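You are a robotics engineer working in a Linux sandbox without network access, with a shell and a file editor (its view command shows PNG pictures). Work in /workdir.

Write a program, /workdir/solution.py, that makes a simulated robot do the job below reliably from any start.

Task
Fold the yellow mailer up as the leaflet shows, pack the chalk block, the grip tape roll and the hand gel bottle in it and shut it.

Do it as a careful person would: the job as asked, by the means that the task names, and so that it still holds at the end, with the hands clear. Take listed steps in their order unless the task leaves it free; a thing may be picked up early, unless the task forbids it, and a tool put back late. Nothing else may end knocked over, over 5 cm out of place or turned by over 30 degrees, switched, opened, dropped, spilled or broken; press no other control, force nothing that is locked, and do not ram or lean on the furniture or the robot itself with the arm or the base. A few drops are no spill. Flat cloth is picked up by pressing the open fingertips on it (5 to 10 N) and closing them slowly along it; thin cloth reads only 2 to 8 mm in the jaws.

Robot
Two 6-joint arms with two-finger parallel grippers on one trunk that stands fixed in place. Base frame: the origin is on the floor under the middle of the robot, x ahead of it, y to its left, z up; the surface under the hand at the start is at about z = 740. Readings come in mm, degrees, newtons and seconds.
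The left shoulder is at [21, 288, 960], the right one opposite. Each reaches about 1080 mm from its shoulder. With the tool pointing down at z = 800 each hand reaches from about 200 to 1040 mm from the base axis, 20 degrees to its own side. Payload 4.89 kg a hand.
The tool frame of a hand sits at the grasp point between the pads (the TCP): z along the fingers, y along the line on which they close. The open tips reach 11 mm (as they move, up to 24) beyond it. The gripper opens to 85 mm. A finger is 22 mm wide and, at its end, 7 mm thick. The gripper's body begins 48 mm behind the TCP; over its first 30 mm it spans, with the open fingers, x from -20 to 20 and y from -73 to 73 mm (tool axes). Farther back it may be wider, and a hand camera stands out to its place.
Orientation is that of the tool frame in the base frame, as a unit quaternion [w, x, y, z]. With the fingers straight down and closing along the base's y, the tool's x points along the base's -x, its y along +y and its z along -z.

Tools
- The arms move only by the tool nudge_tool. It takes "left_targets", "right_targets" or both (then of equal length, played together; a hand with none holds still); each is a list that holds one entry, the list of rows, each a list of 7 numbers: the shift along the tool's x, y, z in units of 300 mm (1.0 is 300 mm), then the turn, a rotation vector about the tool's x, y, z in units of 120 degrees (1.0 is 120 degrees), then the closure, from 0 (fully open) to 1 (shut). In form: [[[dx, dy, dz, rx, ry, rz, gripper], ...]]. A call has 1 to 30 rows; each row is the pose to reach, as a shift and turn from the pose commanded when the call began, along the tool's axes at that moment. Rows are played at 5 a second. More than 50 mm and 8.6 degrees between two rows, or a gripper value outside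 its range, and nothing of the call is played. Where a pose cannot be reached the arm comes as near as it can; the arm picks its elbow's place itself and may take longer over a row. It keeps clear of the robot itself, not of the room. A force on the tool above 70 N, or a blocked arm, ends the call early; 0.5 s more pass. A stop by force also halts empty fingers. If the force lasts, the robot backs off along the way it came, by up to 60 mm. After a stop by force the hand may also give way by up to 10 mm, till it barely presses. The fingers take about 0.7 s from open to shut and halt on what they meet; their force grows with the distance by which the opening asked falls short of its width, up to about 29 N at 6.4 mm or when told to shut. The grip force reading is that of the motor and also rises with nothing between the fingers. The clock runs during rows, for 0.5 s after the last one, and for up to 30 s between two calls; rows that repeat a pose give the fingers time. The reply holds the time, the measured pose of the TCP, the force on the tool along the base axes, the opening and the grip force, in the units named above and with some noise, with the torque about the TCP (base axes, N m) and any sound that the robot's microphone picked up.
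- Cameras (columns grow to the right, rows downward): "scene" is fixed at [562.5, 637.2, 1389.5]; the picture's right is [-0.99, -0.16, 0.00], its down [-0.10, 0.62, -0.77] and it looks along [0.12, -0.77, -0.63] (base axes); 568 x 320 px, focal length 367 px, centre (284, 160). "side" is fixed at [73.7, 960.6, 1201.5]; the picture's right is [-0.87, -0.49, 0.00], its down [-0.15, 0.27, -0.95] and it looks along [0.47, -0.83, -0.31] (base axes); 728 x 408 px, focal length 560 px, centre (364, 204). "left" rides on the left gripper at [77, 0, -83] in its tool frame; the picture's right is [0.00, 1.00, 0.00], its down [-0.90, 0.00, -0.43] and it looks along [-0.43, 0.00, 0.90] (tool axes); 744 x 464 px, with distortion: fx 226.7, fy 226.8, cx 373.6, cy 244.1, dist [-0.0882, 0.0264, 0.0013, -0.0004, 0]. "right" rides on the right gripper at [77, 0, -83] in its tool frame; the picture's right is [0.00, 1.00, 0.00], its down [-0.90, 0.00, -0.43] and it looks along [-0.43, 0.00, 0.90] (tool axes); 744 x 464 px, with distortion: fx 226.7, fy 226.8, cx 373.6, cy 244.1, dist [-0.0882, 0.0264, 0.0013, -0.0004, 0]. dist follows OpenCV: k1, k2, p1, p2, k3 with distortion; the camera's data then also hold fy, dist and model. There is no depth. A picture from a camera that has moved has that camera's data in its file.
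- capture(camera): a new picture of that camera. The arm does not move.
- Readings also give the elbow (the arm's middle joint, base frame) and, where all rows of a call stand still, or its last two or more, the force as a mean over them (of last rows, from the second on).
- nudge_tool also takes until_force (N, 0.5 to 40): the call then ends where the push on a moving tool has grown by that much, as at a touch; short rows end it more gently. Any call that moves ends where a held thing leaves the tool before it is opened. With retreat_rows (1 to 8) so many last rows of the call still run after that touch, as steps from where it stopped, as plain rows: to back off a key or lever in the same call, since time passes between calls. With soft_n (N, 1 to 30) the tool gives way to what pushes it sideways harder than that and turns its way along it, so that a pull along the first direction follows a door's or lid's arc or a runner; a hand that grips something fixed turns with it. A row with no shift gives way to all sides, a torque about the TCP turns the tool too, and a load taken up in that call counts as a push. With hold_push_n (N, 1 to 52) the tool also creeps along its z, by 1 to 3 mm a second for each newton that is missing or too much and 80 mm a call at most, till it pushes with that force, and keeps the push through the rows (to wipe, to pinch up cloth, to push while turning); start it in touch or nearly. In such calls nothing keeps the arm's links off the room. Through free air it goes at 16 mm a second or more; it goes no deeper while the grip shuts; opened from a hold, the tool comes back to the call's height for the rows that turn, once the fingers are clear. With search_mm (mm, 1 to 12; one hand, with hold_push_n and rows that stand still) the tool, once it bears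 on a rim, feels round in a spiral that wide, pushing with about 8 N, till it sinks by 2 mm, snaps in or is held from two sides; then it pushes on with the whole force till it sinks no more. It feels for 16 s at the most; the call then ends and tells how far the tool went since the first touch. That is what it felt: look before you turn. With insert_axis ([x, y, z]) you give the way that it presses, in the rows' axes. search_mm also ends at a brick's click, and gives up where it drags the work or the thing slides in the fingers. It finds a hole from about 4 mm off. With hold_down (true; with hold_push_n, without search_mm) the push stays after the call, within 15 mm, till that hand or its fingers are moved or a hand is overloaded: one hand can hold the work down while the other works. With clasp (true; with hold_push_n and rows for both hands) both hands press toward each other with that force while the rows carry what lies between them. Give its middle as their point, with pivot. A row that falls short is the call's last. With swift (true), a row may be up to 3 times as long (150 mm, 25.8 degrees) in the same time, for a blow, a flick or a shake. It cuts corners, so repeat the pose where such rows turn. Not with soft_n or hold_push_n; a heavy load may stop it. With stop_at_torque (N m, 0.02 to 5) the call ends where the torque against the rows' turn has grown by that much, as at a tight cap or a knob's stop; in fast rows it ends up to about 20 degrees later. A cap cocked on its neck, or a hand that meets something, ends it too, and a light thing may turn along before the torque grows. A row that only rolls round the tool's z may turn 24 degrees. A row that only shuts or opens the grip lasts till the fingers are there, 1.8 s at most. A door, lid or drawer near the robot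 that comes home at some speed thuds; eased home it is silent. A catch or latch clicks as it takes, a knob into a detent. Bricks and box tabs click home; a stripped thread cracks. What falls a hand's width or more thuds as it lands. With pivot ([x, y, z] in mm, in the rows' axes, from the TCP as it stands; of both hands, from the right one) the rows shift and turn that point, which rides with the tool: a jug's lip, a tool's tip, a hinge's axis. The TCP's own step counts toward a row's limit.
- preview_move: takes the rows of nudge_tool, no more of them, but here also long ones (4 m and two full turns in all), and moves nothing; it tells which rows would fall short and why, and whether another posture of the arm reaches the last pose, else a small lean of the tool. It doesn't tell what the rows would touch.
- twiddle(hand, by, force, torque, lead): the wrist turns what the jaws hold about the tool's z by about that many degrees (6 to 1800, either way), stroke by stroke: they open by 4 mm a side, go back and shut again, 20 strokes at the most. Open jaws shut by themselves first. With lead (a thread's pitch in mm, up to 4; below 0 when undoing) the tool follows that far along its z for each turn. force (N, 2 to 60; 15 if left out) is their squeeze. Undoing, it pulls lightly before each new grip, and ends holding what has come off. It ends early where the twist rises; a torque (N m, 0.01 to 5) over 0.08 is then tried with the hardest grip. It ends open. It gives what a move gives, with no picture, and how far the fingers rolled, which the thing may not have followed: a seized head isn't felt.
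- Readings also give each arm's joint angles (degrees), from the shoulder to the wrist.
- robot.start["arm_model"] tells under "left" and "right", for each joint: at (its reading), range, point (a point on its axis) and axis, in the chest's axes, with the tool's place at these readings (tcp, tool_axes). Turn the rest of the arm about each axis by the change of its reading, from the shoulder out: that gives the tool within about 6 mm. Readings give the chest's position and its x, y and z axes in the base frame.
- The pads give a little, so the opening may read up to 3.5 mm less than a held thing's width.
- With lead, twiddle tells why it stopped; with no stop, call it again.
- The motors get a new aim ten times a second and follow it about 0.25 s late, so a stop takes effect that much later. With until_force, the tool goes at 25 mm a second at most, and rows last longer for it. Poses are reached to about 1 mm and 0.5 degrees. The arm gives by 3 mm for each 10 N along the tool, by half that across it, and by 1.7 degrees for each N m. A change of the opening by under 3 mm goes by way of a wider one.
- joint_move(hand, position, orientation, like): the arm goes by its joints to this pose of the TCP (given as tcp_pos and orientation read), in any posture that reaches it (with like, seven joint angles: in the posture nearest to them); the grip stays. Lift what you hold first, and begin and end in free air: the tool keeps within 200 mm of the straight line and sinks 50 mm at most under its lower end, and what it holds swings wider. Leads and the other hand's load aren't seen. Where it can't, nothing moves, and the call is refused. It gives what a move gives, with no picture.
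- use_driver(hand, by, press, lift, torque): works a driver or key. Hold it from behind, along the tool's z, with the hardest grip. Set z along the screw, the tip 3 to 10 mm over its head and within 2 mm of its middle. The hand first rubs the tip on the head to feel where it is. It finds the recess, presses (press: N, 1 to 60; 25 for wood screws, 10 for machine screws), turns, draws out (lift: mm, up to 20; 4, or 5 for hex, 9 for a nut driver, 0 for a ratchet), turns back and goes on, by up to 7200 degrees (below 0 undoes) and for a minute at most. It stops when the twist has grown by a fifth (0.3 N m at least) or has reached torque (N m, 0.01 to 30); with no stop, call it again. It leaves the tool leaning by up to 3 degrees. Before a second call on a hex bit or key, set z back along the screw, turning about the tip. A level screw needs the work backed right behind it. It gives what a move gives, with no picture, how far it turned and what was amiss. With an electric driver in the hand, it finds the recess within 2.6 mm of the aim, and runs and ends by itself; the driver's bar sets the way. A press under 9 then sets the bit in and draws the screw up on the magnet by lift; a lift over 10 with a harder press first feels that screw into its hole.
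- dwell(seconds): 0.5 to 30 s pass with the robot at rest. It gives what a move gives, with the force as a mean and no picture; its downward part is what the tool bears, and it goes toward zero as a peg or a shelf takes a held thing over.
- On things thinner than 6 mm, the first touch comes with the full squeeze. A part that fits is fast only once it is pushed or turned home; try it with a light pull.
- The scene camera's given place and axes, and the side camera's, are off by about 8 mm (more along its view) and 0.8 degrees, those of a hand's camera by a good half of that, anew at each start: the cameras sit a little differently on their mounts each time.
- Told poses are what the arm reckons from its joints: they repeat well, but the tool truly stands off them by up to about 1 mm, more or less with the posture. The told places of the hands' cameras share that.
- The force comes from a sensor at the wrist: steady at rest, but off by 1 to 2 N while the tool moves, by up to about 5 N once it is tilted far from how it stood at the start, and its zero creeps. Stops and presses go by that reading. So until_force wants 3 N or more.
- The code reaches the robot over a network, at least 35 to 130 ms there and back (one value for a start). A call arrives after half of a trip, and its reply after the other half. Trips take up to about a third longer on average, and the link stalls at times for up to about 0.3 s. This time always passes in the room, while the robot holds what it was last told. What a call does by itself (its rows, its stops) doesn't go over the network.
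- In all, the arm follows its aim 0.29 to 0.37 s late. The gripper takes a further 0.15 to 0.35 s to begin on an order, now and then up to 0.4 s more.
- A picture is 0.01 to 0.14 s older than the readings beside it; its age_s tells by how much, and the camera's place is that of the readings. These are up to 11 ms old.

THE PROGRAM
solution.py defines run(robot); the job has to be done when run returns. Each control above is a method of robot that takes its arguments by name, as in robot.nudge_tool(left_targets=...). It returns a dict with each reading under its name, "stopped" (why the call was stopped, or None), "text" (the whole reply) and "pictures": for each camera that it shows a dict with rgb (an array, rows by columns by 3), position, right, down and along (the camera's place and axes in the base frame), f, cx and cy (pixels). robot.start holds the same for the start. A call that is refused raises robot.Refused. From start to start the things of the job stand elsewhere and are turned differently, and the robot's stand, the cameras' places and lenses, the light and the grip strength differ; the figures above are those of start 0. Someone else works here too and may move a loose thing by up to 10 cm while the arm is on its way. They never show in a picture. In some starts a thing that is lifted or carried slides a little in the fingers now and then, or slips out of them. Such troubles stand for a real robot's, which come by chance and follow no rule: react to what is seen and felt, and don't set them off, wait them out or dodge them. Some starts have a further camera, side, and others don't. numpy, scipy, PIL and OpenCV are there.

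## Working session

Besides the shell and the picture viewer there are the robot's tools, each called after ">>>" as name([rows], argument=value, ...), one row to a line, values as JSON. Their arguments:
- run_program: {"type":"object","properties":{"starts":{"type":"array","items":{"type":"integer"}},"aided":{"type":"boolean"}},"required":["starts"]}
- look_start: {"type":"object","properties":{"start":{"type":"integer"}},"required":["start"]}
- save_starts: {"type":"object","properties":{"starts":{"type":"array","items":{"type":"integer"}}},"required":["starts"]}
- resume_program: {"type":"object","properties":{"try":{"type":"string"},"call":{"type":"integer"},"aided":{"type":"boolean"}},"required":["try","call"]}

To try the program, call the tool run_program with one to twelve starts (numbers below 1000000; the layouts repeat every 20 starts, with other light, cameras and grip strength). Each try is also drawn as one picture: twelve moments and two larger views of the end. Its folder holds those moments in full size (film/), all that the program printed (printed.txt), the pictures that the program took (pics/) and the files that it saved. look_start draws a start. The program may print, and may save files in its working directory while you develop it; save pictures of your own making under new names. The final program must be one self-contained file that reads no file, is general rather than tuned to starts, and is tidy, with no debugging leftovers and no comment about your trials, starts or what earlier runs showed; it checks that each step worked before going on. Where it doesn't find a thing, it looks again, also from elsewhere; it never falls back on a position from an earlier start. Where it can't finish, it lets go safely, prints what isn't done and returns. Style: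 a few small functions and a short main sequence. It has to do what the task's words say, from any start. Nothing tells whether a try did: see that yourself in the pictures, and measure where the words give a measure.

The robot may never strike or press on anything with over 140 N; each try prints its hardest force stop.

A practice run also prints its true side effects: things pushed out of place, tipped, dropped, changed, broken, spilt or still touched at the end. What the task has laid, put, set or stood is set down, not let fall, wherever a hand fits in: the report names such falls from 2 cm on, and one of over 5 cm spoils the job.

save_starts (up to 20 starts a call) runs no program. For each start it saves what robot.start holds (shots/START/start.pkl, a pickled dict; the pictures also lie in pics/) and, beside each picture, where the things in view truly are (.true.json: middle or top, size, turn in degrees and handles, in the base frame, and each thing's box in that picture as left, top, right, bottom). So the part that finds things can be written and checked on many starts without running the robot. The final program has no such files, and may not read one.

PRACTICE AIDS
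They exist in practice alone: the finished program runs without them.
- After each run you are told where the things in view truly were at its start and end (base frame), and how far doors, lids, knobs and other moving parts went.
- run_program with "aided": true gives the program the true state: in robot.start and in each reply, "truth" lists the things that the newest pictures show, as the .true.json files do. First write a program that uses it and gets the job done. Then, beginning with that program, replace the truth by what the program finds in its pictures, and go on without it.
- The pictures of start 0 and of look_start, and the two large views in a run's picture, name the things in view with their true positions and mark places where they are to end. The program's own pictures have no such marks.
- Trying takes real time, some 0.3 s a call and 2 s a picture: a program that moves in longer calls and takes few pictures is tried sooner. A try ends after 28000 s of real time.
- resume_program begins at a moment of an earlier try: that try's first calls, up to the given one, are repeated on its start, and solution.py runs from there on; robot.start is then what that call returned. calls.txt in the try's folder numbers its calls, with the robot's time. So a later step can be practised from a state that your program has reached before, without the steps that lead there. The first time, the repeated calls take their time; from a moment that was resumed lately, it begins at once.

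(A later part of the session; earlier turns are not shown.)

>>> run_program(starts=[33,10,47,49,51,55,56,59], aided=true)

```text
start 33: the program ran to its end; ended at 361 s after 160 calls; force stops 0; side effects: none; picture: runs/044_start33/film.png
truly, at the start (base frame, mm): yellow mailer middle [727.0, 62.0, 741.0], turned -74.0 degrees; chalk block middle [694.0, -302.0, 755.0], turned -5.0 degrees; yellow mailer inside top [731.0, 63.0, 743.0], turned -74.0 degrees; grip tape roll middle [923.0, -282.0, 752.0], turned -81.0 degrees; hand gel bottle middle [824.0, -198.0, 751.0], turned 158.0 degrees; yellow mailer left front ear middle [612.0, 155.0, 741.0], turned to -0.0 degrees (shut 90.0, open 0.0); yellow mailer left outer wall middle [693.0, 183.0, 741.0], turned to -0.0 degrees (shut 90.0, open 0.0); yellow mailer left wall top middle [684.0, 213.0, 741.0], turned to 0.0 degrees (shut 90.0, open 0.0); yellow mailer left inner wall middle [676.0, 242.0, 741.0], turned to 0.0 degrees (shut 90.0, open 0.0); yellow mailer front wall middle [645.0, 38.0, 741.0], turned to 0.0 degrees (shut 90.0, open 0.0); yellow mailer left back ear middle [776.0, 201.0, 741.0], turned to 0.0 degrees (shut 90.0, open 0.0); vinyl hand weight middle [606.0, -440.0, 761.0], turned 0.0 degrees; yellow mailer back wall middle [811.0, 86.0, 741.0], turned to -0.0 degrees (shut 90.0, open 0.0); vinyl hand weight middle [694.0, -440.0, 764.0], turned 0.0 degrees; yellow mailer left lid wing middle [864.0, 212.0, 741.0], turned to 0.0 degrees (shut 90.0, open 0.0); yellow mailer right front ear middle [679.0, -78.0, 741.0], turned to -0.0 degrees (shut 90.0, open 0.0)
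truly, at the end (base frame, mm): yellow mailer middle [571.0, 26.0, 741.0], turned -89.0 degrees; chalk block middle [694.0, -302.0, 755.0], turned -5.0 degrees; yellow mailer inside top [575.0, 26.0, 743.0], turned -89.0 degrees; grip tape roll middle [923.0, -282.0, 752.0], turned -81.0 degrees; hand gel bottle middle [824.0, -198.0, 751.0], turned 158.0 degrees; yellow mailer tuck flap middle [644.0, 27.0, 935.0], turned to 0.6 degrees (shut 90.0, open 0.0); yellow mailer lid middle [638.0, 27.0, 854.0], turned to -0.1 degrees (shut 90.0, open 0.0); yellow mailer left lid wing middle [637.0, 134.0, 855.0], turned to -0.0 degrees (shut 90.0, open 0.0); yellow mailer left inner wall middle [569.0, 175.0, 799.0], turned to 1.4 degrees (shut 90.0, open 0.0); yellow mailer right lid wing middle [640.0, -80.0, 855.0], turned to 0.2 degrees (shut 90.0, open 0.0); yellow mailer right wall top middle [572.0, -69.0, 797.0], turned to 87.9 degrees (shut 90.0, open 0.0); yellow mailer front wall middle [510.0, 25.0, 769.0], turned to 86.1 degrees (shut 90.0, open 0.0); yellow mailer left wall top middle [569.0, 174.0, 769.0], turned to 61.1 degrees (shut 90.0, open 0.0); yellow mailer left front ear middle [535.0, 124.0, 769.0], turned to 81.7 degrees (shut 90.0, open 0.0); yellow mailer left back ear middle [605.0, 125.0, 769.0], turned to 81.7 degrees (shut 90.0, open 0.0); yellow mailer back wall middle [632.0, 27.0, 769.0], turned to 86.0 degrees (shut 90.0, open 0.0)
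truly, parts that move: yellow mailer left front ear turns from 90 (shut) to 0 (open) degrees: -0 at the start, -33.5 to 145.7 on the way, 81.7 at the end; yellow mailer left outer wall turns from 90 (shut) to 0 (open) degrees: -0 at the start, -0 to 90.4 on the way, 25.5 at the end; yellow mailer left wall top turns from 90 (shut) to 0 (open) degrees: 0 at the start, 0 to 107.5 on the way, 61.1 at the end; yellow mailer left inner wall turns from 90 (shut) to 0 (open) degrees: 0 at the start, -1.5 to 13.2 on the way, 1.4 at the end; yellow mailer front wall turns from 90 (shut) to 0 (open) degrees: 0 at the start, -0.1 to 148.1 on the way, 86.1 at the end; yellow mailer left back ear turns from 90 (shut) to 0 (open) degrees: 0 at the start, -33 to 145.7 on the way, 81.7 at the end; yellow mailer back wall turns from 90 (shut) to 0 (open) degrees: -0 at the start, -0.3 to 149.3 on the way, 86 at the end; yellow mailer left lid wing turns from 90 (shut) to 0 (open) degrees: 0 at the start, 0 to 0 on the way, -0 at the end

start 10: the program ran to its end; ended at 603 s after 266 calls; force stops 0; side effects: none; picture: runs/044_start10/film.png
truly, at the start (base frame, mm): yellow mailer middle [560.0, 189.0, 741.0], turned -112.0 degrees; chalk block middle [684.0, -58.0, 755.0], turned -162.0 degrees; yellow mailer inside top [564.0, 187.0, 743.0], turned -112.0 degrees; grip tape roll middle [811.0, -66.0, 752.0], turned -85.0 degrees; hand gel bottle middle [560.0, -152.0, 751.0], turned -52.0 degrees; vinyl hand weight middle [544.0, -290.0, 764.0], turned 0.0 degrees; yellow mailer left outer wall middle [607.0, 306.0, 741.0], turned to -0.0 degrees (shut 90.0, open 0.0); yellow mailer left wall top middle [618.0, 335.0, 741.0], turned to 0.0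 degrees (shut 90.0, open 0.0); yellow mailer left inner wall middle [630.0, 363.0, 741.0], turned to 0.0 degrees (shut 90.0, open 0.0); vinyl hand weight middle [632.0, -290.0, 761.0], turned 0.0 degrees; vinyl hand weight middle [456.0, -290.0, 761.0], turned 0.0 degrees; yellow mailer left front ear middle [526.0, 333.0, 741.0], turned to -0.0 degrees (shut 90.0, open 0.0); yellow mailer left back ear middle [684.0, 270.0, 741.0], turned to 0.0 degrees (shut 90.0, open 0.0); yellow mailer right inner wall middle [491.0, 15.0, 741.0], turned to 0.0 degrees (shut 90.0, open 0.0); yellow mailer right wall top middle [502.0, 43.0, 741.0], turned to 0.0 degrees (shut 90.0, open 0.0); yellow mailer right back ear middle [595.0, 45.0, 741.0], turned to 0.0 degrees (shut 90.0, open 0.0)
truly, at the end (base frame, mm): yellow mailer middle [546.0, 181.0, 741.0], turned -91.0 degrees; chalk block middle [556.0, 191.0, 758.0], turned 179.0 degrees; yellow mailer inside top [550.0, 181.0, 743.0], turned -91.0 degrees; grip tape roll middle [543.0, 133.0, 755.0], turned -21.0 degrees; hand gel bottle middle [554.0, 238.0, 754.0], turned 1.0 degrees; yellow mailer left wall top middle [547.0, 276.0, 797.0], turned to 87.6 degrees (shut 90.0, open 0.0); yellow mailer right wall top middle [545.0, 86.0, 797.0], turned to 86.5 degrees (shut 90.0, open 0.0); yellow mailer left front ear middle [511.0, 276.0, 770.0], turned to 89.5 degrees (shut 90.0, open 0.0); yellow mailer right front ear middle [509.0, 86.0, 770.0], turned to 89.5 degrees (shut 90.0, open 0.0); yellow mailer left outer wall middle [547.0, 279.0, 769.0], turned to 89.5 degrees (shut 90.0, open 0.0); yellow mailer left lid wing middle [547.0, 268.0, 774.0], turned to 88.9 degrees (shut 90.0, open 0.0); yellow mailer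 left inner wall middle [547.0, 272.0, 770.0], turned to 91.7 degrees (shut 90.0, open 0.0); yellow mailer right outer wall middle [544.0, 82.0, 769.0], turned to 89.5 degrees (shut 90.0, open 0.0); yellow mailer right lid wing middle [544.0, 94.0, 774.0], turned to 89.8 degrees (shut 90.0, open 0.0); yellow mailer right inner wall middle [545.0, 89.0, 770.0], turned to 92.8 degrees (shut 90.0, open 0.0); yellow mailer left back ear middle [579.0, 276.0, 767.0], turned to 89.5 degrees (shut 90.0, open 0.0)
truly, parts that move: yellow mailer left outer wall turns from 90 (shut) to 0 (open) degrees: -0 at the start, -0 to 90.4 on the way, 89.5 at the end; yellow mailer left wall top turns from 90 (shut) to 0 (open) degrees: 0 at the start, 0 to 97.6 on the way, 87.6 at the end; yellow mailer left inner wall turns from 90 (shut) to 0 (open) degrees: 0 at the start, 0 to 108.4 on the way, 91.7 at the end; yellow mailer left front ear turns from 90 (shut) to 0 (open) degrees: -0 at the start, -30.6 to 145.2 on the way, 89.5 at the end; yellow mailer left back ear turns from 90 (shut) to 0 (open) degrees: 0 at the start, -27.8 to 145.7 on the way, 89.5 at the end; yellow mailer right inner wall turns from 90 (shut) to 0 (open) degrees: 0 at the start, 0 to 109.7 on the way, 92.8 at the end; yellow mailer right wall top turns from 90 (shut) to 0 (open) degrees: 0 at the start, 0 to 97.4 on the way, 86.5 at the end; yellow mailer right back ear turns from 90 (shut) to 0 (open) degrees: 0 at the start, -27.8 to 143.4 on the way, 89.5 at the end

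start 47: the program ran to its end; ended at 608 s after 267 calls; force stops 0; side effects: none; picture: runs/044_start47/film.png
truly, at the start (base frame, mm): yellow mailer middle [773.0, 244.0, 741.0], turned -67.0 degrees; chalk block middle [679.0, -102.0, 755.0], turned -19.0 degrees; yellow mailer inside top [776.0, 245.0, 743.0], turned -67.0 degrees; grip tape roll middle [877.0, -147.0, 752.0], turned -88.0 degrees; hand gel bottle middle [858.0, -49.0, 751.0], turned 30.0 degrees; vinyl hand weight middle [694.0, -290.0, 764.0], turned 0.0 degrees; vinyl hand weight middle [606.0, -290.0, 761.0], turned 0.0 degrees; vinyl hand weight middle [782.0, -290.0, 761.0], turned 0.0 degrees; thumb nut middle [650.0, -404.0, 749.0], turned -90.0 degrees; vinyl hand weight middle [870.0, -290.0, 764.0], turned 0.0 degrees; thumb nut middle [738.0, -404.0, 749.0], turned -90.0 degrees; yellow mailer left front ear middle [646.0, 321.0, 741.0], turned to -0.0 degrees (shut 90.0, open 0.0); yellow mailer left outer wall middle [723.0, 359.0, 741.0], turned to -0.0 degrees (shut 90.0, open 0.0); yellow mailer left wall top middle [710.0, 388.0, 741.0], turned to 0.0 degrees (shut 90.0, open 0.0); yellow mailer front wall middle [694.0, 209.0, 741.0], turned to 0.0 degrees (shut 90.0, open 0.0); yellow mailer left inner wall middle [698.0, 415.0, 741.0], turned to 0.0 degrees (shut 90.0, open 0.0)
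truly, at the end (base frame, mm): yellow mailer middle [629.0, 162.0, 741.0], turned -90.0 degrees; chalk block middle [638.0, 171.0, 758.0], turned 0.0 degrees; yellow mailer inside top [633.0, 162.0, 743.0], turned -90.0 degrees; grip tape roll middle [627.0, 113.0, 755.0], turned -16.0 degrees; hand gel bottle middle [637.0, 219.0, 754.0], turned 1.0 degrees; yellow mailer right wall top middle [629.0, 66.0, 797.0], turned to 84.3 degrees (shut 90.0, open 0.0); yellow mailer left wall top middle [629.0, 257.0, 797.0], turned to 87.7 degrees (shut 90.0, open 0.0); yellow mailer right front ear middle [594.0, 66.0, 770.0], turned to 89.5 degrees (shut 90.0, open 0.0); yellow mailer left front ear middle [594.0, 257.0, 770.0], turned to 89.5 degrees (shut 90.0, open 0.0); yellow mailer right outer wall middle [629.0, 63.0, 769.0], turned to 89.5 degrees (shut 90.0, open 0.0); yellow mailer left outer wall middle [629.0, 260.0, 769.0], turned to 89.5 degrees (shut 90.0, open 0.0); yellow mailer right inner wall middle [629.0, 70.0, 770.0], turned to 94.9 degrees (shut 90.0, open 0.0); yellow mailer right lid wing middle [629.0, 74.0, 774.0], turned to 89.4 degrees (shut 90.0, open 0.0); yellow mailer left lid wing middle [629.0, 249.0, 774.0], turned to 88.9 degrees (shut 90.0, open 0.0); yellow mailer left inner wall middle [629.0, 253.0, 770.0], turned to 91.5 degrees (shut 90.0, open 0.0); yellow mailer right back ear middle [661.0, 66.0, 767.0], turned to 89.5 degrees (shut 90.0, open 0.0)
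truly, parts that move: yellow mailer left front ear turns from 90 (shut) to 0 (open) degrees: -0 at the start, -27.9 to 146.3 on the way, 89.5 at the end; yellow mailer left outer wall turns from 90 (shut) to 0 (open) degrees: -0 at the start, -0 to 90.4 on the way, 89.5 at the end; yellow mailer left wall top turns from 90 (shut) to 0 (open) degrees: 0 at the start, 0 to 97.6 on the way, 87.7 at the end; yellow mailer front wall turns from 90 (shut) to 0 (open) degrees: 0 at the start, -0.2 to 146.8 on the way, 85.8 at the end; yellow mailer left inner wall turns from 90 (shut) to 0 (open) degrees: 0 at the start, 0 to 108.4 on the way, 91.5 at the end; yellow mailer right outer wall turns from 90 (shut) to 0 (open) degrees: -0 at the start, -0.2 to 90.4 on the way, 89.5 at the end; yellow mailer left back ear turns from 90 (shut) to 0 (open) degrees: 0 at the start, -31.1 to 145.5 on the way, 89.5 at the end; yellow mailer right wall top turns from 90 (shut) to 0 (open) degrees: 0 at the start, 0 to 97.6 on the way, 84.3 at the end

start 49: the program ran to its end; ended at 617 s after 277 calls; force stops 0; side effects: none; picture: runs/044_start49/film.png
truly, at the start (base frame, mm): yellow mailer middle [668.0, 82.0, 741.0], turned -118.0 degrees; chalk block middle [600.0, -215.0, 755.0], turned 135.0 degrees; yellow mailer inside top [672.0, 80.0, 743.0], turned -118.0 degrees; grip tape roll middle [724.0, -269.0, 752.0], turned 72.0 degrees; hand gel bottle middle [897.0, -203.0, 751.0], turned 165.0 degrees; yellow mailer front wall middle [592.0, 123.0, 741.0], turned to 0.0 degrees (shut 90.0, open 0.0); yellow mailer left front ear middle [651.0, 229.0, 741.0], turned to -0.0 degrees (shut 90.0, open 0.0); yellow mailer right front ear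 middle [535.0, 16.0, 741.0], turned to -0.0 degrees (shut 90.0, open 0.0); yellow mailer right inner wall middle [579.0, -83.0, 741.0], turned to 0.0 degrees (shut 90.0, open 0.0); yellow mailer left outer wall middle [728.0, 193.0, 741.0], turned to -0.0 degrees (shut 90.0, open 0.0); yellow mailer right wall top middle [593.0, -56.0, 741.0], turned to 0.0 degrees (shut 90.0, open 0.0); yellow mailer left wall top middle [743.0, 220.0, 741.0], turned to 0.0 degrees (shut 90.0, open 0.0); yellow mailer left inner wall middle [757.0, 246.0, 741.0], turned to 0.0 degrees (shut 90.0, open 0.0); vinyl hand weight middle [606.0, -440.0, 761.0], turned 0.0 degrees; yellow mailer right outer wall middle [608.0, -29.0, 741.0], turned to -0.0 degrees (shut 90.0, open 0.0); yellow mailer right back ear middle [685.0, -65.0, 741.0], turned to 0.0 degrees (shut 90.0, open 0.0)
truly, at the end (base frame, mm): yellow mailer middle [618.0, 39.0, 741.0], turned -90.0 degrees; chalk block middle [627.0, 50.0, 758.0], turned 180.0 degrees; yellow mailer inside top [622.0, 39.0, 743.0], turned -90.0 degrees; grip tape roll middle [616.0, -7.0, 755.0], turned 148.0 degrees; hand gel bottle middle [629.0, 99.0, 754.0], turned 179.0 degrees; yellow mailer left wall top middle [619.0, 135.0, 797.0], turned to 84.9 degrees (shut 90.0, open 0.0); yellow mailer right wall top middle [618.0, -56.0, 797.0], turned to 86.4 degrees (shut 90.0, open 0.0); yellow mailer left front ear middle [584.0, 135.0, 770.0], turned to 89.5 degrees (shut 90.0, open 0.0); yellow mailer right front ear middle [583.0, -55.0, 770.0], turned to 89.5 degrees (shut 90.0, open 0.0); yellow mailer left outer wall middle [619.0, 138.0, 769.0], turned to 89.5 degrees (shut 90.0, open 0.0); yellow mailer right outer wall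 middle [618.0, -59.0, 769.0], turned to 89.5 degrees (shut 90.0, open 0.0); yellow mailer left inner wall middle [619.0, 131.0, 770.0], turned to 94.3 degrees (shut 90.0, open 0.0); yellow mailer left lid wing middle [619.0, 126.0, 774.0], turned to 90.4 degrees (shut 90.0, open 0.0); yellow mailer right inner wall middle [618.0, -52.0, 770.0], turned to 92.9 degrees (shut 90.0, open 0.0); yellow mailer right lid wing middle [618.0, -48.0, 774.0], turned to 90.0 degrees (shut 90.0, open 0.0); yellow mailer left back ear middle [652.0, 134.0, 768.0], turned to 89.5 degrees (shut 90.0, open 0.0)
truly, parts that move: yellow mailer front wall turns from 90 (shut) to 0 (open) degrees: 0 at the start, 0 to 146.6 on the way, 85.7 at the end; yellow mailer left front ear turns from 90 (shut) to 0 (open) degrees: -0 at the start, -27.9 to 143.2 on the way, 89.5 at the end; yellow mailer right front ear turns from 90 (shut) to 0 (open) degrees: -0 at the start, -27.9 to 145.1 on the way, 89.5 at the end; yellow mailer right inner wall turns from 90 (shut) to 0 (open) degrees: 0 at the start, 0 to 108.4 on the way, 92.9 at the end; yellow mailer left outer wall turns from 90 (shut) to 0 (open) degrees: -0 at the start, -0 to 90.3 on the way, 89.5 at the end; yellow mailer right wall top turns from 90 (shut) to 0 (open) degrees: 0 at the start, 0 to 97.7 on the way, 86.4 at the end; yellow mailer left wall top turns from 90 (shut) to 0 (open) degrees: 0 at the start, 0 to 97.2 on the way, 84.9 at the end; yellow mailer left inner wall turns from 90 (shut) to 0 (open) degrees: 0 at the start, 0 to 108.1 on the way, 94.3 at the end

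start 51: the program ran to its end; ended at 581 s after 257 calls; force stops 0; side effects: none; picture: runs/044_start51/film.png
truly, at the start (base frame, mm): yellow mailer middle [618.0, 84.0, 741.0], turned -75.0 degrees; chalk block middle [555.0, -212.0, 755.0], turned -133.0 degrees; yellow mailer inside top [622.0, 85.0, 743.0], turned -75.0 degrees; grip tape roll middle [730.0, -186.0, 752.0], turned -83.0 degrees; hand gel bottle middle [870.0, -125.0, 751.0], turned -121.0 degrees; vinyl hand weight middle [682.0, -440.0, 761.0], turned 0.0 degrees; vinyl hand weight middle [770.0, -440.0, 764.0], turned 0.0 degrees; vinyl hand weight middle [594.0, -440.0, 764.0], turned 0.0 degrees; yellow mailer left inner wall middle [568.0, 264.0, 741.0], turned to 0.0 degrees (shut 90.0, open 0.0); yellow mailer left wall top middle [576.0, 235.0, 741.0], turned to 0.0 degrees (shut 90.0, open 0.0); yellow mailer left back ear middle [668.0, 223.0, 741.0], turned to 0.0 degrees (shut 90.0, open 0.0); yellow mailer left outer wall middle [584.0, 205.0, 741.0], turned to -0.0 degrees (shut 90.0, open 0.0); thumb nut middle [638.0, -554.0, 749.0], turned -90.0 degrees; vinyl hand weight middle [506.0, -440.0, 761.0], turned 0.0 degrees; yellow mailer left lid wing middle [756.0, 233.0, 741.0], turned to 0.0 degrees (shut 90.0, open 0.0); yellow mailer left front ear middle [504.0, 178.0, 741.0], turned to -0.0 degrees (shut 90.0, open 0.0)
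truly, at the end (base frame, mm): yellow mailer middle [563.0, 38.0, 741.0], turned -91.0 degrees; chalk block middle [574.0, 48.0, 758.0], turned 177.0 degrees; yellow mailer inside top [567.0, 38.0, 743.0], turned -91.0 degrees; grip tape roll middle [560.0, -11.0, 755.0], turned -15.0 degrees; hand gel bottle middle [577.0, 93.0, 754.0], turned 177.0 degrees; yellow mailer right wall top middle [561.0, -57.0, 797.0], turned to 87.3 degrees (shut 90.0, open 0.0); yellow mailer left wall top middle [565.0, 133.0, 797.0], turned to 86.3 degrees (shut 90.0, open 0.0); yellow mailer right front ear middle [526.0, -56.0, 770.0], turned to 89.5 degrees (shut 90.0, open 0.0); yellow mailer left front ear middle [530.0, 134.0, 770.0], turned to 89.5 degrees (shut 90.0, open 0.0); yellow mailer right outer wall middle [561.0, -61.0, 769.0], turned to 89.5 degrees (shut 90.0, open 0.0); yellow mailer left outer wall middle [566.0, 136.0, 769.0], turned to 89.5 degrees (shut 90.0, open 0.0); yellow mailer right lid wing middle [561.0, -49.0, 774.0], turned to 89.1 degrees (shut 90.0, open 0.0); yellow mailer right inner wall middle [562.0, -53.0, 770.0], turned to 92.0 degrees (shut 90.0, open 0.0); yellow mailer left lid wing middle [565.0, 125.0, 774.0], turned to 88.9 degrees (shut 90.0, open 0.0); yellow mailer left inner wall middle [565.0, 129.0, 770.0], turned to 93.0 degrees (shut 90.0, open 0.0); yellow mailer right back ear middle [594.0, -58.0, 767.0], turned to 89.5 degrees (shut 90.0, open 0.0)
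truly, parts that move: yellow mailer left inner wall turns from 90 (shut) to 0 (open) degrees: 0 at the start, 0 to 102.5 on the way, 93 at the end; yellow mailer left wall top turns from 90 (shut) to 0 (open) degrees: 0 at the start, 0 to 97.5 on the way, 86.3 at the end; yellow mailer left back ear turns from 90 (shut) to 0 (open) degrees: 0 at the start, -25.9 to 145.4 on the way, 89.5 at the end; yellow mailer left outer wall turns from 90 (shut) to 0 (open) degrees: -0 at the start, -0 to 90.4 on the way, 89.5 at the end; yellow mailer left lid wing turns from 90 (shut) to 0 (open) degrees: 0 at the start, 0 to 155.5 on the way, 88.9 at the end; yellow mailer left front ear turns from 90 (shut) to 0 (open) degrees: -0 at the start, -28.1 to 144.8 on the way, 89.5 at the end; yellow mailer right outer wall turns from 90 (shut) to 0 (open) degrees: -0 at the start, -0.2 to 90.4 on the way, 89.5 at the end; yellow mailer right wall top turns from 90 (shut) to 0 (open) degrees: 0 at the start, 0 to 97.6 on the way, 87.3 at the end

start 55: the program ran to its end; ended at 603 s after 255 calls; force stops 0; side effects: none; picture: runs/044_start55/film.png
truly, at the start (base frame, mm): yellow mailer middle [646.0, -13.0, 741.0], turned -73.0 degrees; chalk block middle [923.0, -355.0, 755.0], turned 84.0 degrees; yellow mailer inside top [650.0, -11.0, 743.0], turned -73.0 degrees; grip tape roll middle [811.0, -355.0, 752.0], turned 40.0 degrees; hand gel bottle middle [827.0, -229.0, 751.0], turned -38.0 degrees; vinyl hand weight middle [606.0, -490.0, 761.0], turned 0.0 degrees; vinyl hand weight middle [694.0, -490.0, 764.0], turned 0.0 degrees; vinyl hand weight middle [782.0, -490.0, 761.0], turned 0.0 degrees; thumb nut middle [650.0, -604.0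, 749.0], turned -90.0 degrees; yellow mailer left front ear middle [530.0, 78.0, 741.0], turned to -0.0 degrees (shut 90.0, open 0.0); yellow mailer left wall top middle [601.0, 138.0, 741.0], turned to 0.0 degrees (shut 90.0, open 0.0); yellow mailer left outer wall middle [610.0, 108.0, 741.0], turned to -0.0 degrees (shut 90.0, open 0.0); yellow mailer left inner wall middle [592.0, 167.0, 741.0], turned to 0.0 degrees (shut 90.0, open 0.0); thumb nut middle [738.0, -604.0, 749.0], turned -90.0 degrees; yellow mailer left back ear middle [693.0, 128.0, 741.0], turned to 0.0 degrees (shut 90.0, open 0.0); yellow mailer right inner wall middle [701.0, -192.0, 741.0], turned to 0.0 degrees (shut 90.0, open 0.0)
truly, at the end (base frame, mm): yellow mailer middle [625.0, 19.0, 741.0], turned -90.0 degrees; chalk block middle [635.0, 29.0, 758.0], turned 0.0 degrees; yellow mailer inside top [629.0, 19.0, 743.0], turned -90.0 degrees; grip tape roll middle [623.0, -32.0, 755.0], turned 126.0 degrees; hand gel bottle middle [632.0, 77.0, 754.0], turned 2.0 degrees; yellow mailer right wall top middle [625.0, -77.0, 797.0], turned to 85.1 degrees (shut 90.0, open 0.0); yellow mailer left wall top middle [625.0, 114.0, 797.0], turned to 88.1 degrees (shut 90.0, open 0.0); yellow mailer right front ear middle [590.0, -77.0, 770.0], turned to 89.5 degrees (shut 90.0, open 0.0); yellow mailer left front ear middle [590.0, 114.0, 770.0], turned to 89.5 degrees (shut 90.0, open 0.0); yellow mailer right outer wall middle [625.0, -80.0, 769.0], turned to 89.5 degrees (shut 90.0, open 0.0); yellow mailer left outer wall middle [625.0, 117.0, 769.0], turned to 89.5 degrees (shut 90.0, open 0.0); yellow mailer right lid wing middle [625.0, -69.0, 774.0], turned to 88.9 degrees (shut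 90.0, open 0.0); yellow mailer right inner wall middle [625.0, -73.0, 770.0], turned to 94.1 degrees (shut 90.0, open 0.0); yellow mailer left lid wing middle [625.0, 106.0, 774.0], turned to 88.9 degrees (shut 90.0, open 0.0); yellow mailer left inner wall middle [625.0, 110.0, 770.0], turned to 91.2 degrees (shut 90.0, open 0.0); yellow mailer right back ear middle [658.0, -77.0, 767.0], turned to 89.5 degrees (shut 90.0, open 0.0)
truly, parts that move: yellow mailer left front ear turns from 90 (shut) to 0 (open) degrees: -0 at the start, -30.1 to 146.1 on the way, 89.5 at the end; yellow mailer left wall top turns from 90 (shut) to 0 (open) degrees: 0 at the start, 0 to 98.3 on the way, 88.1 at the end; yellow mailer left outer wall turns from 90 (shut) to 0 (open) degrees: -0 at the start, -0 to 90.4 on the way, 89.5 at the end; yellow mailer left inner wall turns from 90 (shut) to 0 (open) degrees: 0 at the start, 0 to 108.3 on the way, 91.2 at the end; yellow mailer left back ear turns from 90 (shut) to 0 (open) degrees: 0 at the start, -31.6 to 145.5 on the way, 89.5 at the end; yellow mailer right inner wall turns from 90 (shut) to 0 (open) degrees: 0 at the start, 0 to 108.4 on the way, 94.1 at the end; yellow mailer right outer wall turns from 90 (shut) to 0 (open) degrees: -0 at the start, -0.2 to 90.4 on the way, 89.5 at the end; yellow mailer right wall top turns from 90 (shut) to 0 (open) degrees: 0 at the start, 0 to 97.7 on the way, 85.1 at the end

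start 56: the program ran to its end; ended at 340 s after 149 calls; force stops 1, the hardest at 70 N; side effects: none; picture: runs/044_start56/film.png
truly, at the start (base frame, mm): yellow mailer middle [622.0, 41.0, 741.0], turned -72.0 degrees; chalk block middle [578.0, -194.0, 755.0], turned -34.0 degrees; yellow mailer inside top [625.0, 42.0, 743.0], turned -72.0 degrees; grip tape roll middle [786.0, -278.0, 752.0], turned -42.0 degrees; hand gel bottle middle [683.0, -254.0, 751.0], turned 128.0 degrees; vinyl hand weight middle [594.0, -440.0, 764.0], turned 0.0 degrees; vinyl hand weight middle [682.0, -440.0, 761.0], turned 0.0 degrees; vinyl hand weight middle [506.0, -440.0, 761.0], turned 0.0 degrees; vinyl hand weight middle [770.0, -440.0, 764.0], turned 0.0 degrees; thumb nut middle [638.0, -554.0, 749.0], turned -90.0 degrees; thumb nut middle [550.0, -554.0, 749.0], turned -90.0 degrees; yellow mailer left wall top middle [574.0, 190.0, 741.0], turned to 0.0 degrees (shut 90.0, open 0.0); yellow mailer left front ear middle [504.0, 130.0, 741.0], turned to -0.0 degrees (shut 90.0, open 0.0); yellow mailer left outer wall middle [584.0, 161.0, 741.0], turned to -0.0 degrees (shut 90.0, open 0.0); yellow mailer left inner wall middle [565.0, 219.0, 741.0], turned to 0.0 degrees (shut 90.0, open 0.0); yellow mailer right inner wall middle [678.0, -137.0, 741.0], turned to 0.0 degrees (shut 90.0, open 0.0)
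truly, at the end (base frame, mm): yellow mailer middle [460.0, -27.0, 741.0], turned -91.0 degrees; chalk block middle [578.0, -194.0, 755.0], turned -34.0 degrees; yellow mailer inside top [464.0, -27.0, 743.0], turned -91.0 degrees; grip tape roll middle [786.0, -278.0, 752.0], turned -42.0 degrees; hand gel bottle middle [683.0, -254.0, 751.0], turned 128.0 degrees; yellow mailer tuck flap middle [530.0, -28.0, 935.0], turned to 0.7 degrees (shut 90.0, open 0.0); yellow mailer left lid wing middle [528.0, 79.0, 855.0], turned to -0.0 degrees (shut 90.0, open 0.0); yellow mailer lid middle [526.0, -28.0, 854.0], turned to 0.7 degrees (shut 90.0, open 0.0); yellow mailer right lid wing middle [524.0, -135.0, 855.0], turned to 0.3 degrees (shut 90.0, open 0.0); yellow mailer left inner wall middle [462.0, 97.0, 812.0], turned to 1.5 degrees (shut 90.0, open 0.0); yellow mailer right wall top middle [458.0, -122.0, 797.0], turned to 84.8 degrees (shut 90.0, open 0.0); yellow mailer left wall top middle [462.0, 109.0, 784.0], turned to 66.3 degrees (shut 90.0, open 0.0); yellow mailer left front ear middle [426.0, 72.0, 770.0], turned to 83.1 degrees (shut 90.0, open 0.0); yellow mailer front wall middle [399.0, -26.0, 769.0], turned to 85.4 degrees (shut 90.0, open 0.0); yellow mailer left back ear middle [497.0, 71.0, 769.0], turned to 82.5 degrees (shut 90.0, open 0.0); yellow mailer right inner wall middle [458.0, -118.0, 770.0], turned to 94.4 degrees (shut 90.0, open 0.0)
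truly, parts that move: yellow mailer left wall top turns from 90 (shut) to 0 (open) degrees: 0 at the start, 0 to 113.2 on the way, 66.3 at the end; yellow mailer left front ear turns from 90 (shut) to 0 (open) degrees: -0 at the start, -28.1 to 147.1 on the way, 83.1 at the end; yellow mailer left outer wall turns from 90 (shut) to 0 (open) degrees: -0 at the start, -0 to 90.4 on the way, 36 at the end; yellow mailer left inner wall turns from 90 (shut) to 0 (open) degrees: 0 at the start, -3.4 to 12.5 on the way, 1.5 at the end; yellow mailer right inner wall turns from 90 (shut) to 0 (open) degrees: 0 at the start, 0 to 110.4 on the way, 94.4 at the end; yellow mailer right outer wall turns from 90 (shut) to 0 (open) degrees: -0 at the start, -0.2 to 90.4 on the way, 89.5 at the end; yellow mailer left back ear turns from 90 (shut) to 0 (open) degrees: 0 at the start, -27.8 to 145.9 on the way, 82.5 at the end; yellow mailer right wall top turns from 90 (shut) to 0 (open) degrees: 0 at the start, 0 to 96.8 on the way, 84.8 at the end

start 59: the program ran to its end; ended at 597 s after 265 calls; force stops 0; side effects: none; picture: runs/044_start59/film.png
truly, at the start (base frame, mm): yellow mailer middle [686.0, 163.0, 741.0], turned -105.0 degrees; chalk block middle [589.0, -209.0, 755.0], turned 42.0 degrees; yellow mailer inside top [690.0, 162.0, 743.0], turned -105.0 degrees; grip tape roll middle [752.0, -199.0, 752.0], turned 11.0 degrees; hand gel bottle middle [831.0, -114.0, 751.0], turned -8.0 degrees; yellow mailer left wall top middle [728.0, 314.0, 741.0], turned to 0.0 degrees (shut 90.0, open 0.0); yellow mailer left outer wall middle [720.0, 284.0, 741.0], turned to -0.0 degrees (shut 90.0, open 0.0); yellow mailer left inner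 wall middle [736.0, 343.0, 741.0], turned to 0.0 degrees (shut 90.0, open 0.0); yellow mailer left front ear middle [636.0, 302.0, 741.0], turned to -0.0 degrees (shut 90.0, open 0.0); yellow mailer left back ear middle [801.0, 257.0, 741.0], turned to 0.0 degrees (shut 90.0, open 0.0); yellow mailer front wall middle [603.0, 186.0, 741.0], turned to 0.0 degrees (shut 90.0, open 0.0); vinyl hand weight middle [556.0, -340.0, 761.0], turned 0.0 degrees; scrap tray middle [716.0, 515.0, 752.0], turned -90.0 degrees; yellow mailer back wall middle [770.0, 140.0, 741.0], turned to -0.0 degrees (shut 90.0, open 0.0); yellow mailer left lid wing middle [881.0, 220.0, 741.0], turned to 0.0 degrees (shut 90.0, open 0.0); vinyl hand weight middle [644.0, -340.0, 764.0], turned 0.0 degrees
truly, at the end (base frame, mm): yellow mailer middle [563.0, 119.0, 741.0], turned -90.0 degrees; chalk block middle [571.0, 129.0, 758.0], turned 0.0 degrees; yellow mailer inside top [567.0, 119.0, 743.0], turned -90.0 degrees; grip tape roll middle [560.0, 70.0, 755.0], turned 82.0 degrees; hand gel bottle middle [571.0, 176.0, 754.0], turned 0.0 degrees; yellow mailer left wall top middle [564.0, 214.0, 797.0], turned to 86.6 degrees (shut 90.0, open 0.0); yellow mailer right wall top middle [562.0, 23.0, 797.0], turned to 87.0 degrees (shut 90.0, open 0.0); yellow mailer left front ear middle [528.0, 214.0, 770.0], turned to 89.5 degrees (shut 90.0, open 0.0); yellow mailer right front ear middle [527.0, 24.0, 770.0], turned to 89.5 degrees (shut 90.0, open 0.0); yellow mailer left outer wall middle [564.0, 217.0, 769.0], turned to 89.5 degrees (shut 90.0, open 0.0); yellow mailer right outer wall middle [562.0, 20.0, 769.0], turned to 89.5 degrees (shut 90.0, open 0.0); yellow mailer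 left lid wing middle [563.0, 206.0, 774.0], turned to 88.9 degrees (shut 90.0, open 0.0); yellow mailer left inner wall middle [564.0, 210.0, 770.0], turned to 92.7 degrees (shut 90.0, open 0.0); yellow mailer right lid wing middle [562.0, 32.0, 774.0], turned to 89.4 degrees (shut 90.0, open 0.0); yellow mailer right inner wall middle [562.0, 27.0, 770.0], turned to 92.3 degrees (shut 90.0, open 0.0); yellow mailer left back ear middle [596.0, 214.0, 767.0], turned to 89.5 degrees (shut 90.0, open 0.0)
truly, parts that move: yellow mailer left wall top turns from 90 (shut) to 0 (open) degrees: 0 at the start, 0 to 97.8 on the way, 86.6 at the end; yellow mailer left outer wall turns from 90 (shut) to 0 (open) degrees: -0 at the start, -0 to 90.4 on the way, 89.5 at the end; yellow mailer left inner wall turns from 90 (shut) to 0 (open) degrees: 0 at the start, 0 to 110.4 on the way, 92.7 at the end; yellow mailer left front ear turns from 90 (shut) to 0 (open) degrees: -0 at the start, -28.3 to 144.2 on the way, 89.5 at the end; yellow mailer left back ear turns from 90 (shut) to 0 (open) degrees: 0 at the start, -27.2 to 144.3 on the way, 89.5 at the end; yellow mailer front wall turns from 90 (shut) to 0 (open) degrees: 0 at the start, -0.1 to 146.9 on the way, 84.7 at the end; yellow mailer back wall turns from 90 (shut) to 0 (open) degrees: -0 at the start, -0.4 to 147.3 on the way, 91.4 at the end; yellow mailer left lid wing turns from 90 (shut) to 0 (open) degrees: 0 at the start, 0 to 155 on the way, 88.9 at the end
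```

```bash
cd /workdir; for s in 33 56; do echo == $s; grep -n -E "side up|side over|astride|pinched|slid|pressed|held|Not done|stopped|dragged|failed" runs/044_start$s/log.txt | tail -18 | cut -c1-260; done; for s in 10 47 49 51 55 59; do tail -2 runs/044_start$s/log.txt | head -1; grep "side over" runs/044_start$s/log.txt | cut -c1-250; done
```

```text
== 33
43:   #121: stopped in row 24 (right hand): the held thing left the tool; the commanded pose is now the measured one
44:#122 astride t272 | r [81 -5 39] d[-0.1  0.2  0.9] F[0.1 0.4 1.3] g41 | bwall=86 fwall=86 lbear=82 lfear=82 rbear=90 rfear=90 riwall=22 rowall=90 rwtop=97 [560.0, 74.0, 741.0] -87.0
45:#125 pinched t280 | r [93 -4 15] d[-2.2  1.1  5.2] F[-3.3 -1.2 10.6] g17 | bwall=86 fwall=86 lid=1 rbear=89 rfear=89 riwall=92 rowall=89 rwtop=77 [562.0, 74.0, 741.0] -87.0
46:#126 pinched t285 | r [95 -5 10] d[-0.   0.2  1.8] F[-0.6 -0.2  4.2] g9 | fwall=86 lfear=82 lid=1 rbear=90 rfear=90 riwall=110 rowall=90 rwtop=70 [562.0, 75.0, 742.0] -88.0
48:#127 slid t287 | r [95 -4  6] d[-0.2  0.9  7.6] F[ 1.6 -4.  19.6] g9 | fwall=86 lfear=82 lid=1 rbear=90 rfear=90 riwall=100 rowall=90 rwtop=81 [562.0, 75.0, 742.0] -88.0
49:#131 pressed t295 | r [94 10 59] d[-1.4  0.4  9.6] F[ 0.4 -5.4 20.4] g0 | fwall=86 lfear=82 lid=1 rbear=90 rfear=90 riwall=92 rowall=90 rwtop=89 [562.0, 75.0, 741.0] -88.0
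51:#137 dragged t306 | r [ 87 -13  30] d[-0.6  0.2 -0.4] F[ 0.2  0.6 -0.1] g10 | bwall=86 fwall=86 lfear=82 lid=1 rbear=90 rfear=90 riwall=92 rowall=90 rwtop=89 [558.0, 82.0, 742.0] -90.0
52:#141 held t317 | r [ 23 -10   8] d[-0.4  2.   7. ] F[ 0.8 -0.2 16.4] g0 | bwall=86 fwall=86 lfear=82 lid=1 rbear=90 rfear=90 riwall=91 rowall=90 rwtop=88 [558.0, 81.0, 741.0] -90.0
54:#146 side up t327 | l [-110  -42   71] d[-0.1  1.6  5.8] F[-1.9 -0.5 -0.6] g0 | bwall=86 fwall=86 lfear=90 liwall=3 lowall=90 lwtop=4 rbear=90 rfear=90 riwall=91 rowall=90 rwtop=88 [560.0, 81.0, 741.0] -92.0
55:#147 side over t332 | l [-52  -3  74] d[0.2 2.2 6.7] F[0.9 0.6 1.9] g0 | bwall=86 fwall=86 lfear=90 liwall=13 lowall=90 lwtop=60 rbear=90 rfear=90 riwall=91 rowall=90 rwtop=88 [560.0, 81.0, 741.0] -92.0
56:#148 astride t338 | l [-84  -3  55] d[-2.8  1.9 16.4] F[-6.7 -5.5 24.3] g44 | fwall=86 lbear=90 lfear=90 liwall=3 lowall=59 lwtop=106 rbear=90 rfear=90 riwall=91 rowall=90 rwtop=88 [560.0, 81.0, 741.0] -92.0
57:   #150: stopped in row 6 (left hand): the held thing left the tool; the commanded pose is now the measured one
58:#152 pinched t347 | l [-92  -4  15] d[2.3 0.7 5.4] F[ 5.5 -0.6 13. ] g21 | bwall=86 fwall=86 lbear=82 lfear=82 liwall=-1 lowall=25 lwtop=82 rwtop=88 [570.0, 34.0, 742.0] -90.0
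59:#153 pinched t351 | l [-93  -4  13] d[2.1 0.8 4.6] F[ 4.8  0.6 12.6] g18 | bwall=86 fwall=86 lbear=82 lfear=82 liwall=-2 lowall=19 lwtop=88 rwtop=88 [572.0, 32.0, 743.0] -89.0
60:#154 pinched t356 | l [-95  -5   7] d[-0.2 -0.3 -0. ] F[-0.2 -0.3  1.2] g4 | bwall=86 fwall=86 lbear=82 lfear=82 liwall=2 lowall=5 lwtop=82 rwtop=88 [572.0, 23.0, 741.0] -89.0
61:Not done: the mailer is not folded, not packed, not shut; the left inner wall did not come upright.
62:#154 failed t356 | l [-95  -5   7] d[-0.2 -0.3 -0. ] F[-0.2 -0.3  1.2] g4 | r [ 30  -6 100] d[ 0.2  0.4 -0.2] F[ 0.6 -1.9  0.2] g0 | bwall=86 fwall=86 lbear=82 lfear=82 liwall=2 lowall=5 lwtop=82 rwtop=88 [572.0, 23.0, 741.0] -89.0
63:   #158: stopped in row 5 (left hand): the held thing left the tool; the commanded pose is now the measured one
== 56
12:#42 held t72 | r [145   2   4] d[-0.3  2.6 10.3] F[-3.1  2.  27. ] g0 | bwall=36 lid=1 rwtop=2 tflap=1 [451.0, 85.0, 742.0] -91.0
18:#63 held t132 | l [-44  16   5] d[0.6 2.  9.5] F[ 2.7  2.9 25.7] g0 | bwall=87 lbear=-13 lid=1 rlwing=-1 [454.0, 85.0, 741.0] -90.0
26:#85 held t196 | r [30 -5  8] d[-0.3  1.1  6.1] F[-0.4  0.2 15.5] g0 | bwall=82 fwall=84 lfear=-13 lid=1 rbear=81 rfear=82 rlwing=-1 [455.0, 86.0, 741.0] -88.0
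32:#103 held t234 | l [-29  -5   7] d[0.7 1.5 5.5] F[-0.4  0.4 14.4] g0 | bwall=82 fwall=84 lbear=82 lfear=83 lid=1 rbear=81 rfear=82 rlwing=-1 [454.0, 86.0, 741.0] -88.0
37:#115 side up t257 | r [110 -45  65] d[ 0.4 -0.9  0.3] F[0.3 0.7 1.7] g0 | bwall=84 fwall=84 lbear=82 lfear=83 lid=1 rbear=89 rfear=89 riwall=4 rowall=88 rwtop=5 [457.0, 87.0, 741.0] -86.0
38:#116 side over t263 | r [52 -6 68] d[ 0.3 -0.8  0.6] F[-0.2  0.6  1.9] g0 | bwall=84 fwall=84 lbear=82 lfear=83 lid=1 rbear=90 rfear=90 riwall=13 rowall=90 rwtop=67 [457.0, 87.0, 741.0] -86.0
39:#117 astride t268 | r [82 -5 39] d[ 0.4 -0.4  0.5] F[0.1 0.  2.4] g42 | bwall=85 fwall=85 lbear=82 lfear=83 rbear=89 rfear=89 riwall=28 rowall=88 rwtop=93 [457.0, 87.0, 741.0] -86.0
40:#120 pinched t277 | r [94 -5 13] d[-0.4 -0.4  2.5] F[-2.7  0.7  7. ] g9 | fwall=86 lfear=83 lid=1 rbear=90 rfear=90 riwall=110 rowall=90 rwtop=70 tflap=1 [458.0, 86.0, 742.0] -87.0
42:#121 slid t279 | r [94 -5 11] d[-0.3 -0.1 10.9] F[ 3.5 -5.4 28.3] g9 | fwall=86 lfear=83 lid=1 rbear=90 rfear=90 riwall=100 rowall=90 rwtop=80 tflap=1 [458.0, 86.0, 742.0] -87.0
43:#125 pressed t287 | r [95 10 58] d[-0.4 -0.   8.9] F[ 0.7 -4.9 20.8] g0 | fwall=86 lfear=83 lid=1 rbear=90 rfear=90 riwall=94 rowall=90 rwtop=85 tflap=1 [458.0, 87.0, 741.0] -87.0
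45:#131 dragged t299 | r [190 -19  30] d[ 0.6 -0.1  0. ] F[-0.  -0.4  0. ] g10 | bwall=86 fwall=86 lid=1 rbear=90 rfear=90 riwall=95 rowall=90 rwtop=85 [455.0, -9.0, 742.0] -90.0
46:#135 held t310 | r [125 -15   8] d[0.1 1.3 6.2] F[-1.5  2.2 16.6] g0 | bwall=86 fwall=86 lbear=82 lfear=83 lid=1 rbear=90 rfear=90 riwall=94 rowall=90 rwtop=85 [455.0, -9.0, 742.0] -90.0
48:#140 side up t320 | l [-109  -44   66] d[0.4 0.1 0.4] F[-1.2  0.5  0.9] g0 | bwall=86 fwall=85 lfear=90 liwall=3 lowall=90 lwtop=4 rbear=90 rfear=90 riwall=94 rowall=90 rwtop=85 [457.0, -10.0, 742.0] -91.0
49:#141 side over t326 | l [-52  -5  67] d[0.5 0.3 0.4] F[-0.2  0.   2.2] g0 | bwall=86 fwall=85 lfear=90 liwall=12 lowall=90 lwtop=68 rbear=90 rfear=90 riwall=94 rowall=90 rwtop=85 [457.0, -10.0, 741.0] -91.0
50:#142 astride t331 | l [-85  -5  53] d[-3.4  0.2 14.4] F[-10.   -8.6  36.4] g44 | fwall=85 lbear=91 lfear=92 liwall=-3 lowall=53 lwtop=113 rbear=90 rfear=90 riwall=94 rowall=90 rwtop=85 [457.0, -10.0, 741.0] -91.0
51:   #144: stopped in row 6 (left hand): the force on the tool passed its limit at 70 N (the readings are from after the stop); the commanded pose is now the measured one
52:Not done: the mailer is not folded, not packed, not shut; stopped in row 6 (left hand): the force on the tool passed its limit at 70 N (the readings are from after the stop); the commanded pose is now the measured one.
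53:#144 failed t336 | l [-89  -2  46] d[0. 0. 0.] F[-14.7  -8.2  66.6] g32 | r [31 -7 99] d[ 0.9  1.  -0.8] F[-0.6  0.5  1.4] g0 | fwall=85 lbear=83 lfear=84 liwall=5 lowall=36 lwtop=111 lid=1 riwall=94 rwtop=85 [460.0, -25.0, 741.0] -91.0
The mailer is folded, packed and shut.
#120 side over t267 | r [52 -5 68] d[-0.3  0.3  0.9] F[0.4 0.7 1.2] g0 | bwall=84 fwall=85 lbear=82 lfear=82 lid=1 rbear=90 rfear=90 riwall=13 rowall=90 rwtop=67 [409.0, 149.0, 741.0] -86.0
#146 side over t334 | l [-52  -6  68] d[-0.  -0.6  1.2] F[-0.4  0.2  2.6] g0 | bwall=86 fwall=86 lfear=90 liwall=13 lowall=90 lwtop=67 rbear=90 rfear=90 riwall=92 rowall=90 rwtop=87 [409.0, -43.0, 741.0] -92.0
The mailer is folded, packed and shut.
#124 side over t278 | r [52 -5 68] d[ 0.1 -0.3  0.7] F[-0.4  0.8  1.9] g0 | bwall=86 fwall=84 lbear=82 lfear=83 lid=1 rbear=90 rfear=90 riwall=13 rowall=90 rwtop=68 [559.0, 226.0, 741.0] -86.0
#149 side over t342 | l [-52  -5  68] d[0.3 0.3 1.2] F[-0.8  0.3  2.1] g0 | bwall=86 fwall=86 lfear=90 liwall=13 lowall=90 lwtop=67 rbear=90 rfear=90 riwall=95 rowall=90 rwtop=85 [563.0, 158.0, 741.0] -93.0
The mailer is folded, packed and shut.
#116 side over t267 | r [52 -5 67] d[-0.  -0.3  0.5] F[-0.6 -1.4  1.8] g0 | bwall=85 fwall=85 lbear=82 lfear=81 lid=1 rbear=90 rfear=90 riwall=13 rowall=90 rwtop=68 [557.0, 81.0, 741.0] -86.0
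#144 side over t331 | l [-52  -5  68] d[0.5 0.1 0.6] F[0.4 0.4 2.1] g0 | bwall=86 fwall=85 lfear=90 liwall=13 lowall=90 lwtop=67 rbear=90 rfear=90 riwall=92 rowall=90 rwtop=87 [558.0, 85.0, 742.0] -92.0
The mailer is folded, packed and shut.
#114 side over t259 | r [52 -5 67] d[-0.1  0.4  0.4] F[-0.4  0.5  2.4] g0 | bwall=84 fwall=84 lbear=82 lfear=82 lid=1 rbear=90 rfear=90 riwall=13 rowall=90 rwtop=67 [461.0, 86.0, 741.0] -86.0
#139 side over t321 | l [-52  -6  68] d[-0.1 -0.7  0.6] F[-0.9  0.2  1.1] g0 | bwall=86 fwall=85 lfear=90 liwall=12 lowall=90 lwtop=68 rbear=90 rfear=90 riwall=92 rowall=89 rwtop=88 [461.0, -7.0, 741.0] -92.0
The mailer is folded, packed and shut.
#111 side over t266 | r [52 -5 67] d[0.2 0.3 0.5] F[0.1 0.2 2.8] g0 | bwall=85 fwall=84 lbear=82 lfear=83 lid=1 rbear=90 rfear=90 riwall=13 rowall=90 rwtop=67 [560.0, 31.0, 741.0] -86.0
#136 side over t330 | l [-51  -5  68] d[0.9 0.2 1. ] F[0.8 0.2 2.3] g0 | bwall=86 fwall=86 lfear=90 liwall=12 lowall=90 lwtop=68 rbear=90 rfear=90 riwall=94 rowall=90 rwtop=85 [562.0, 34.0, 741.0] -93.0
The mailer is folded, packed and shut.
#112 side over t257 | r [52 -5 68] d[ 0.3 -0.4  0.6] F[-0.3  1.1  1.5] g0 | bwall=84 fwall=84 lbear=81 lfear=81 lid=1 rbear=90 rfear=90 riwall=13 rowall=90 rwtop=68 [508.0, 190.0, 741.0] -87.0
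#137 side over t321 | l [-52  -6  68] d[ 0.1 -0.5  1. ] F[0.4 0.1 1.7] g0 | bwall=86 fwall=85 lfear=90 liwall=13 lowall=90 lwtop=67 rbear=90 rfear=90 riwall=92 rowall=89 rwtop=88 [509.0, 47.0, 741.0] -91.0
```

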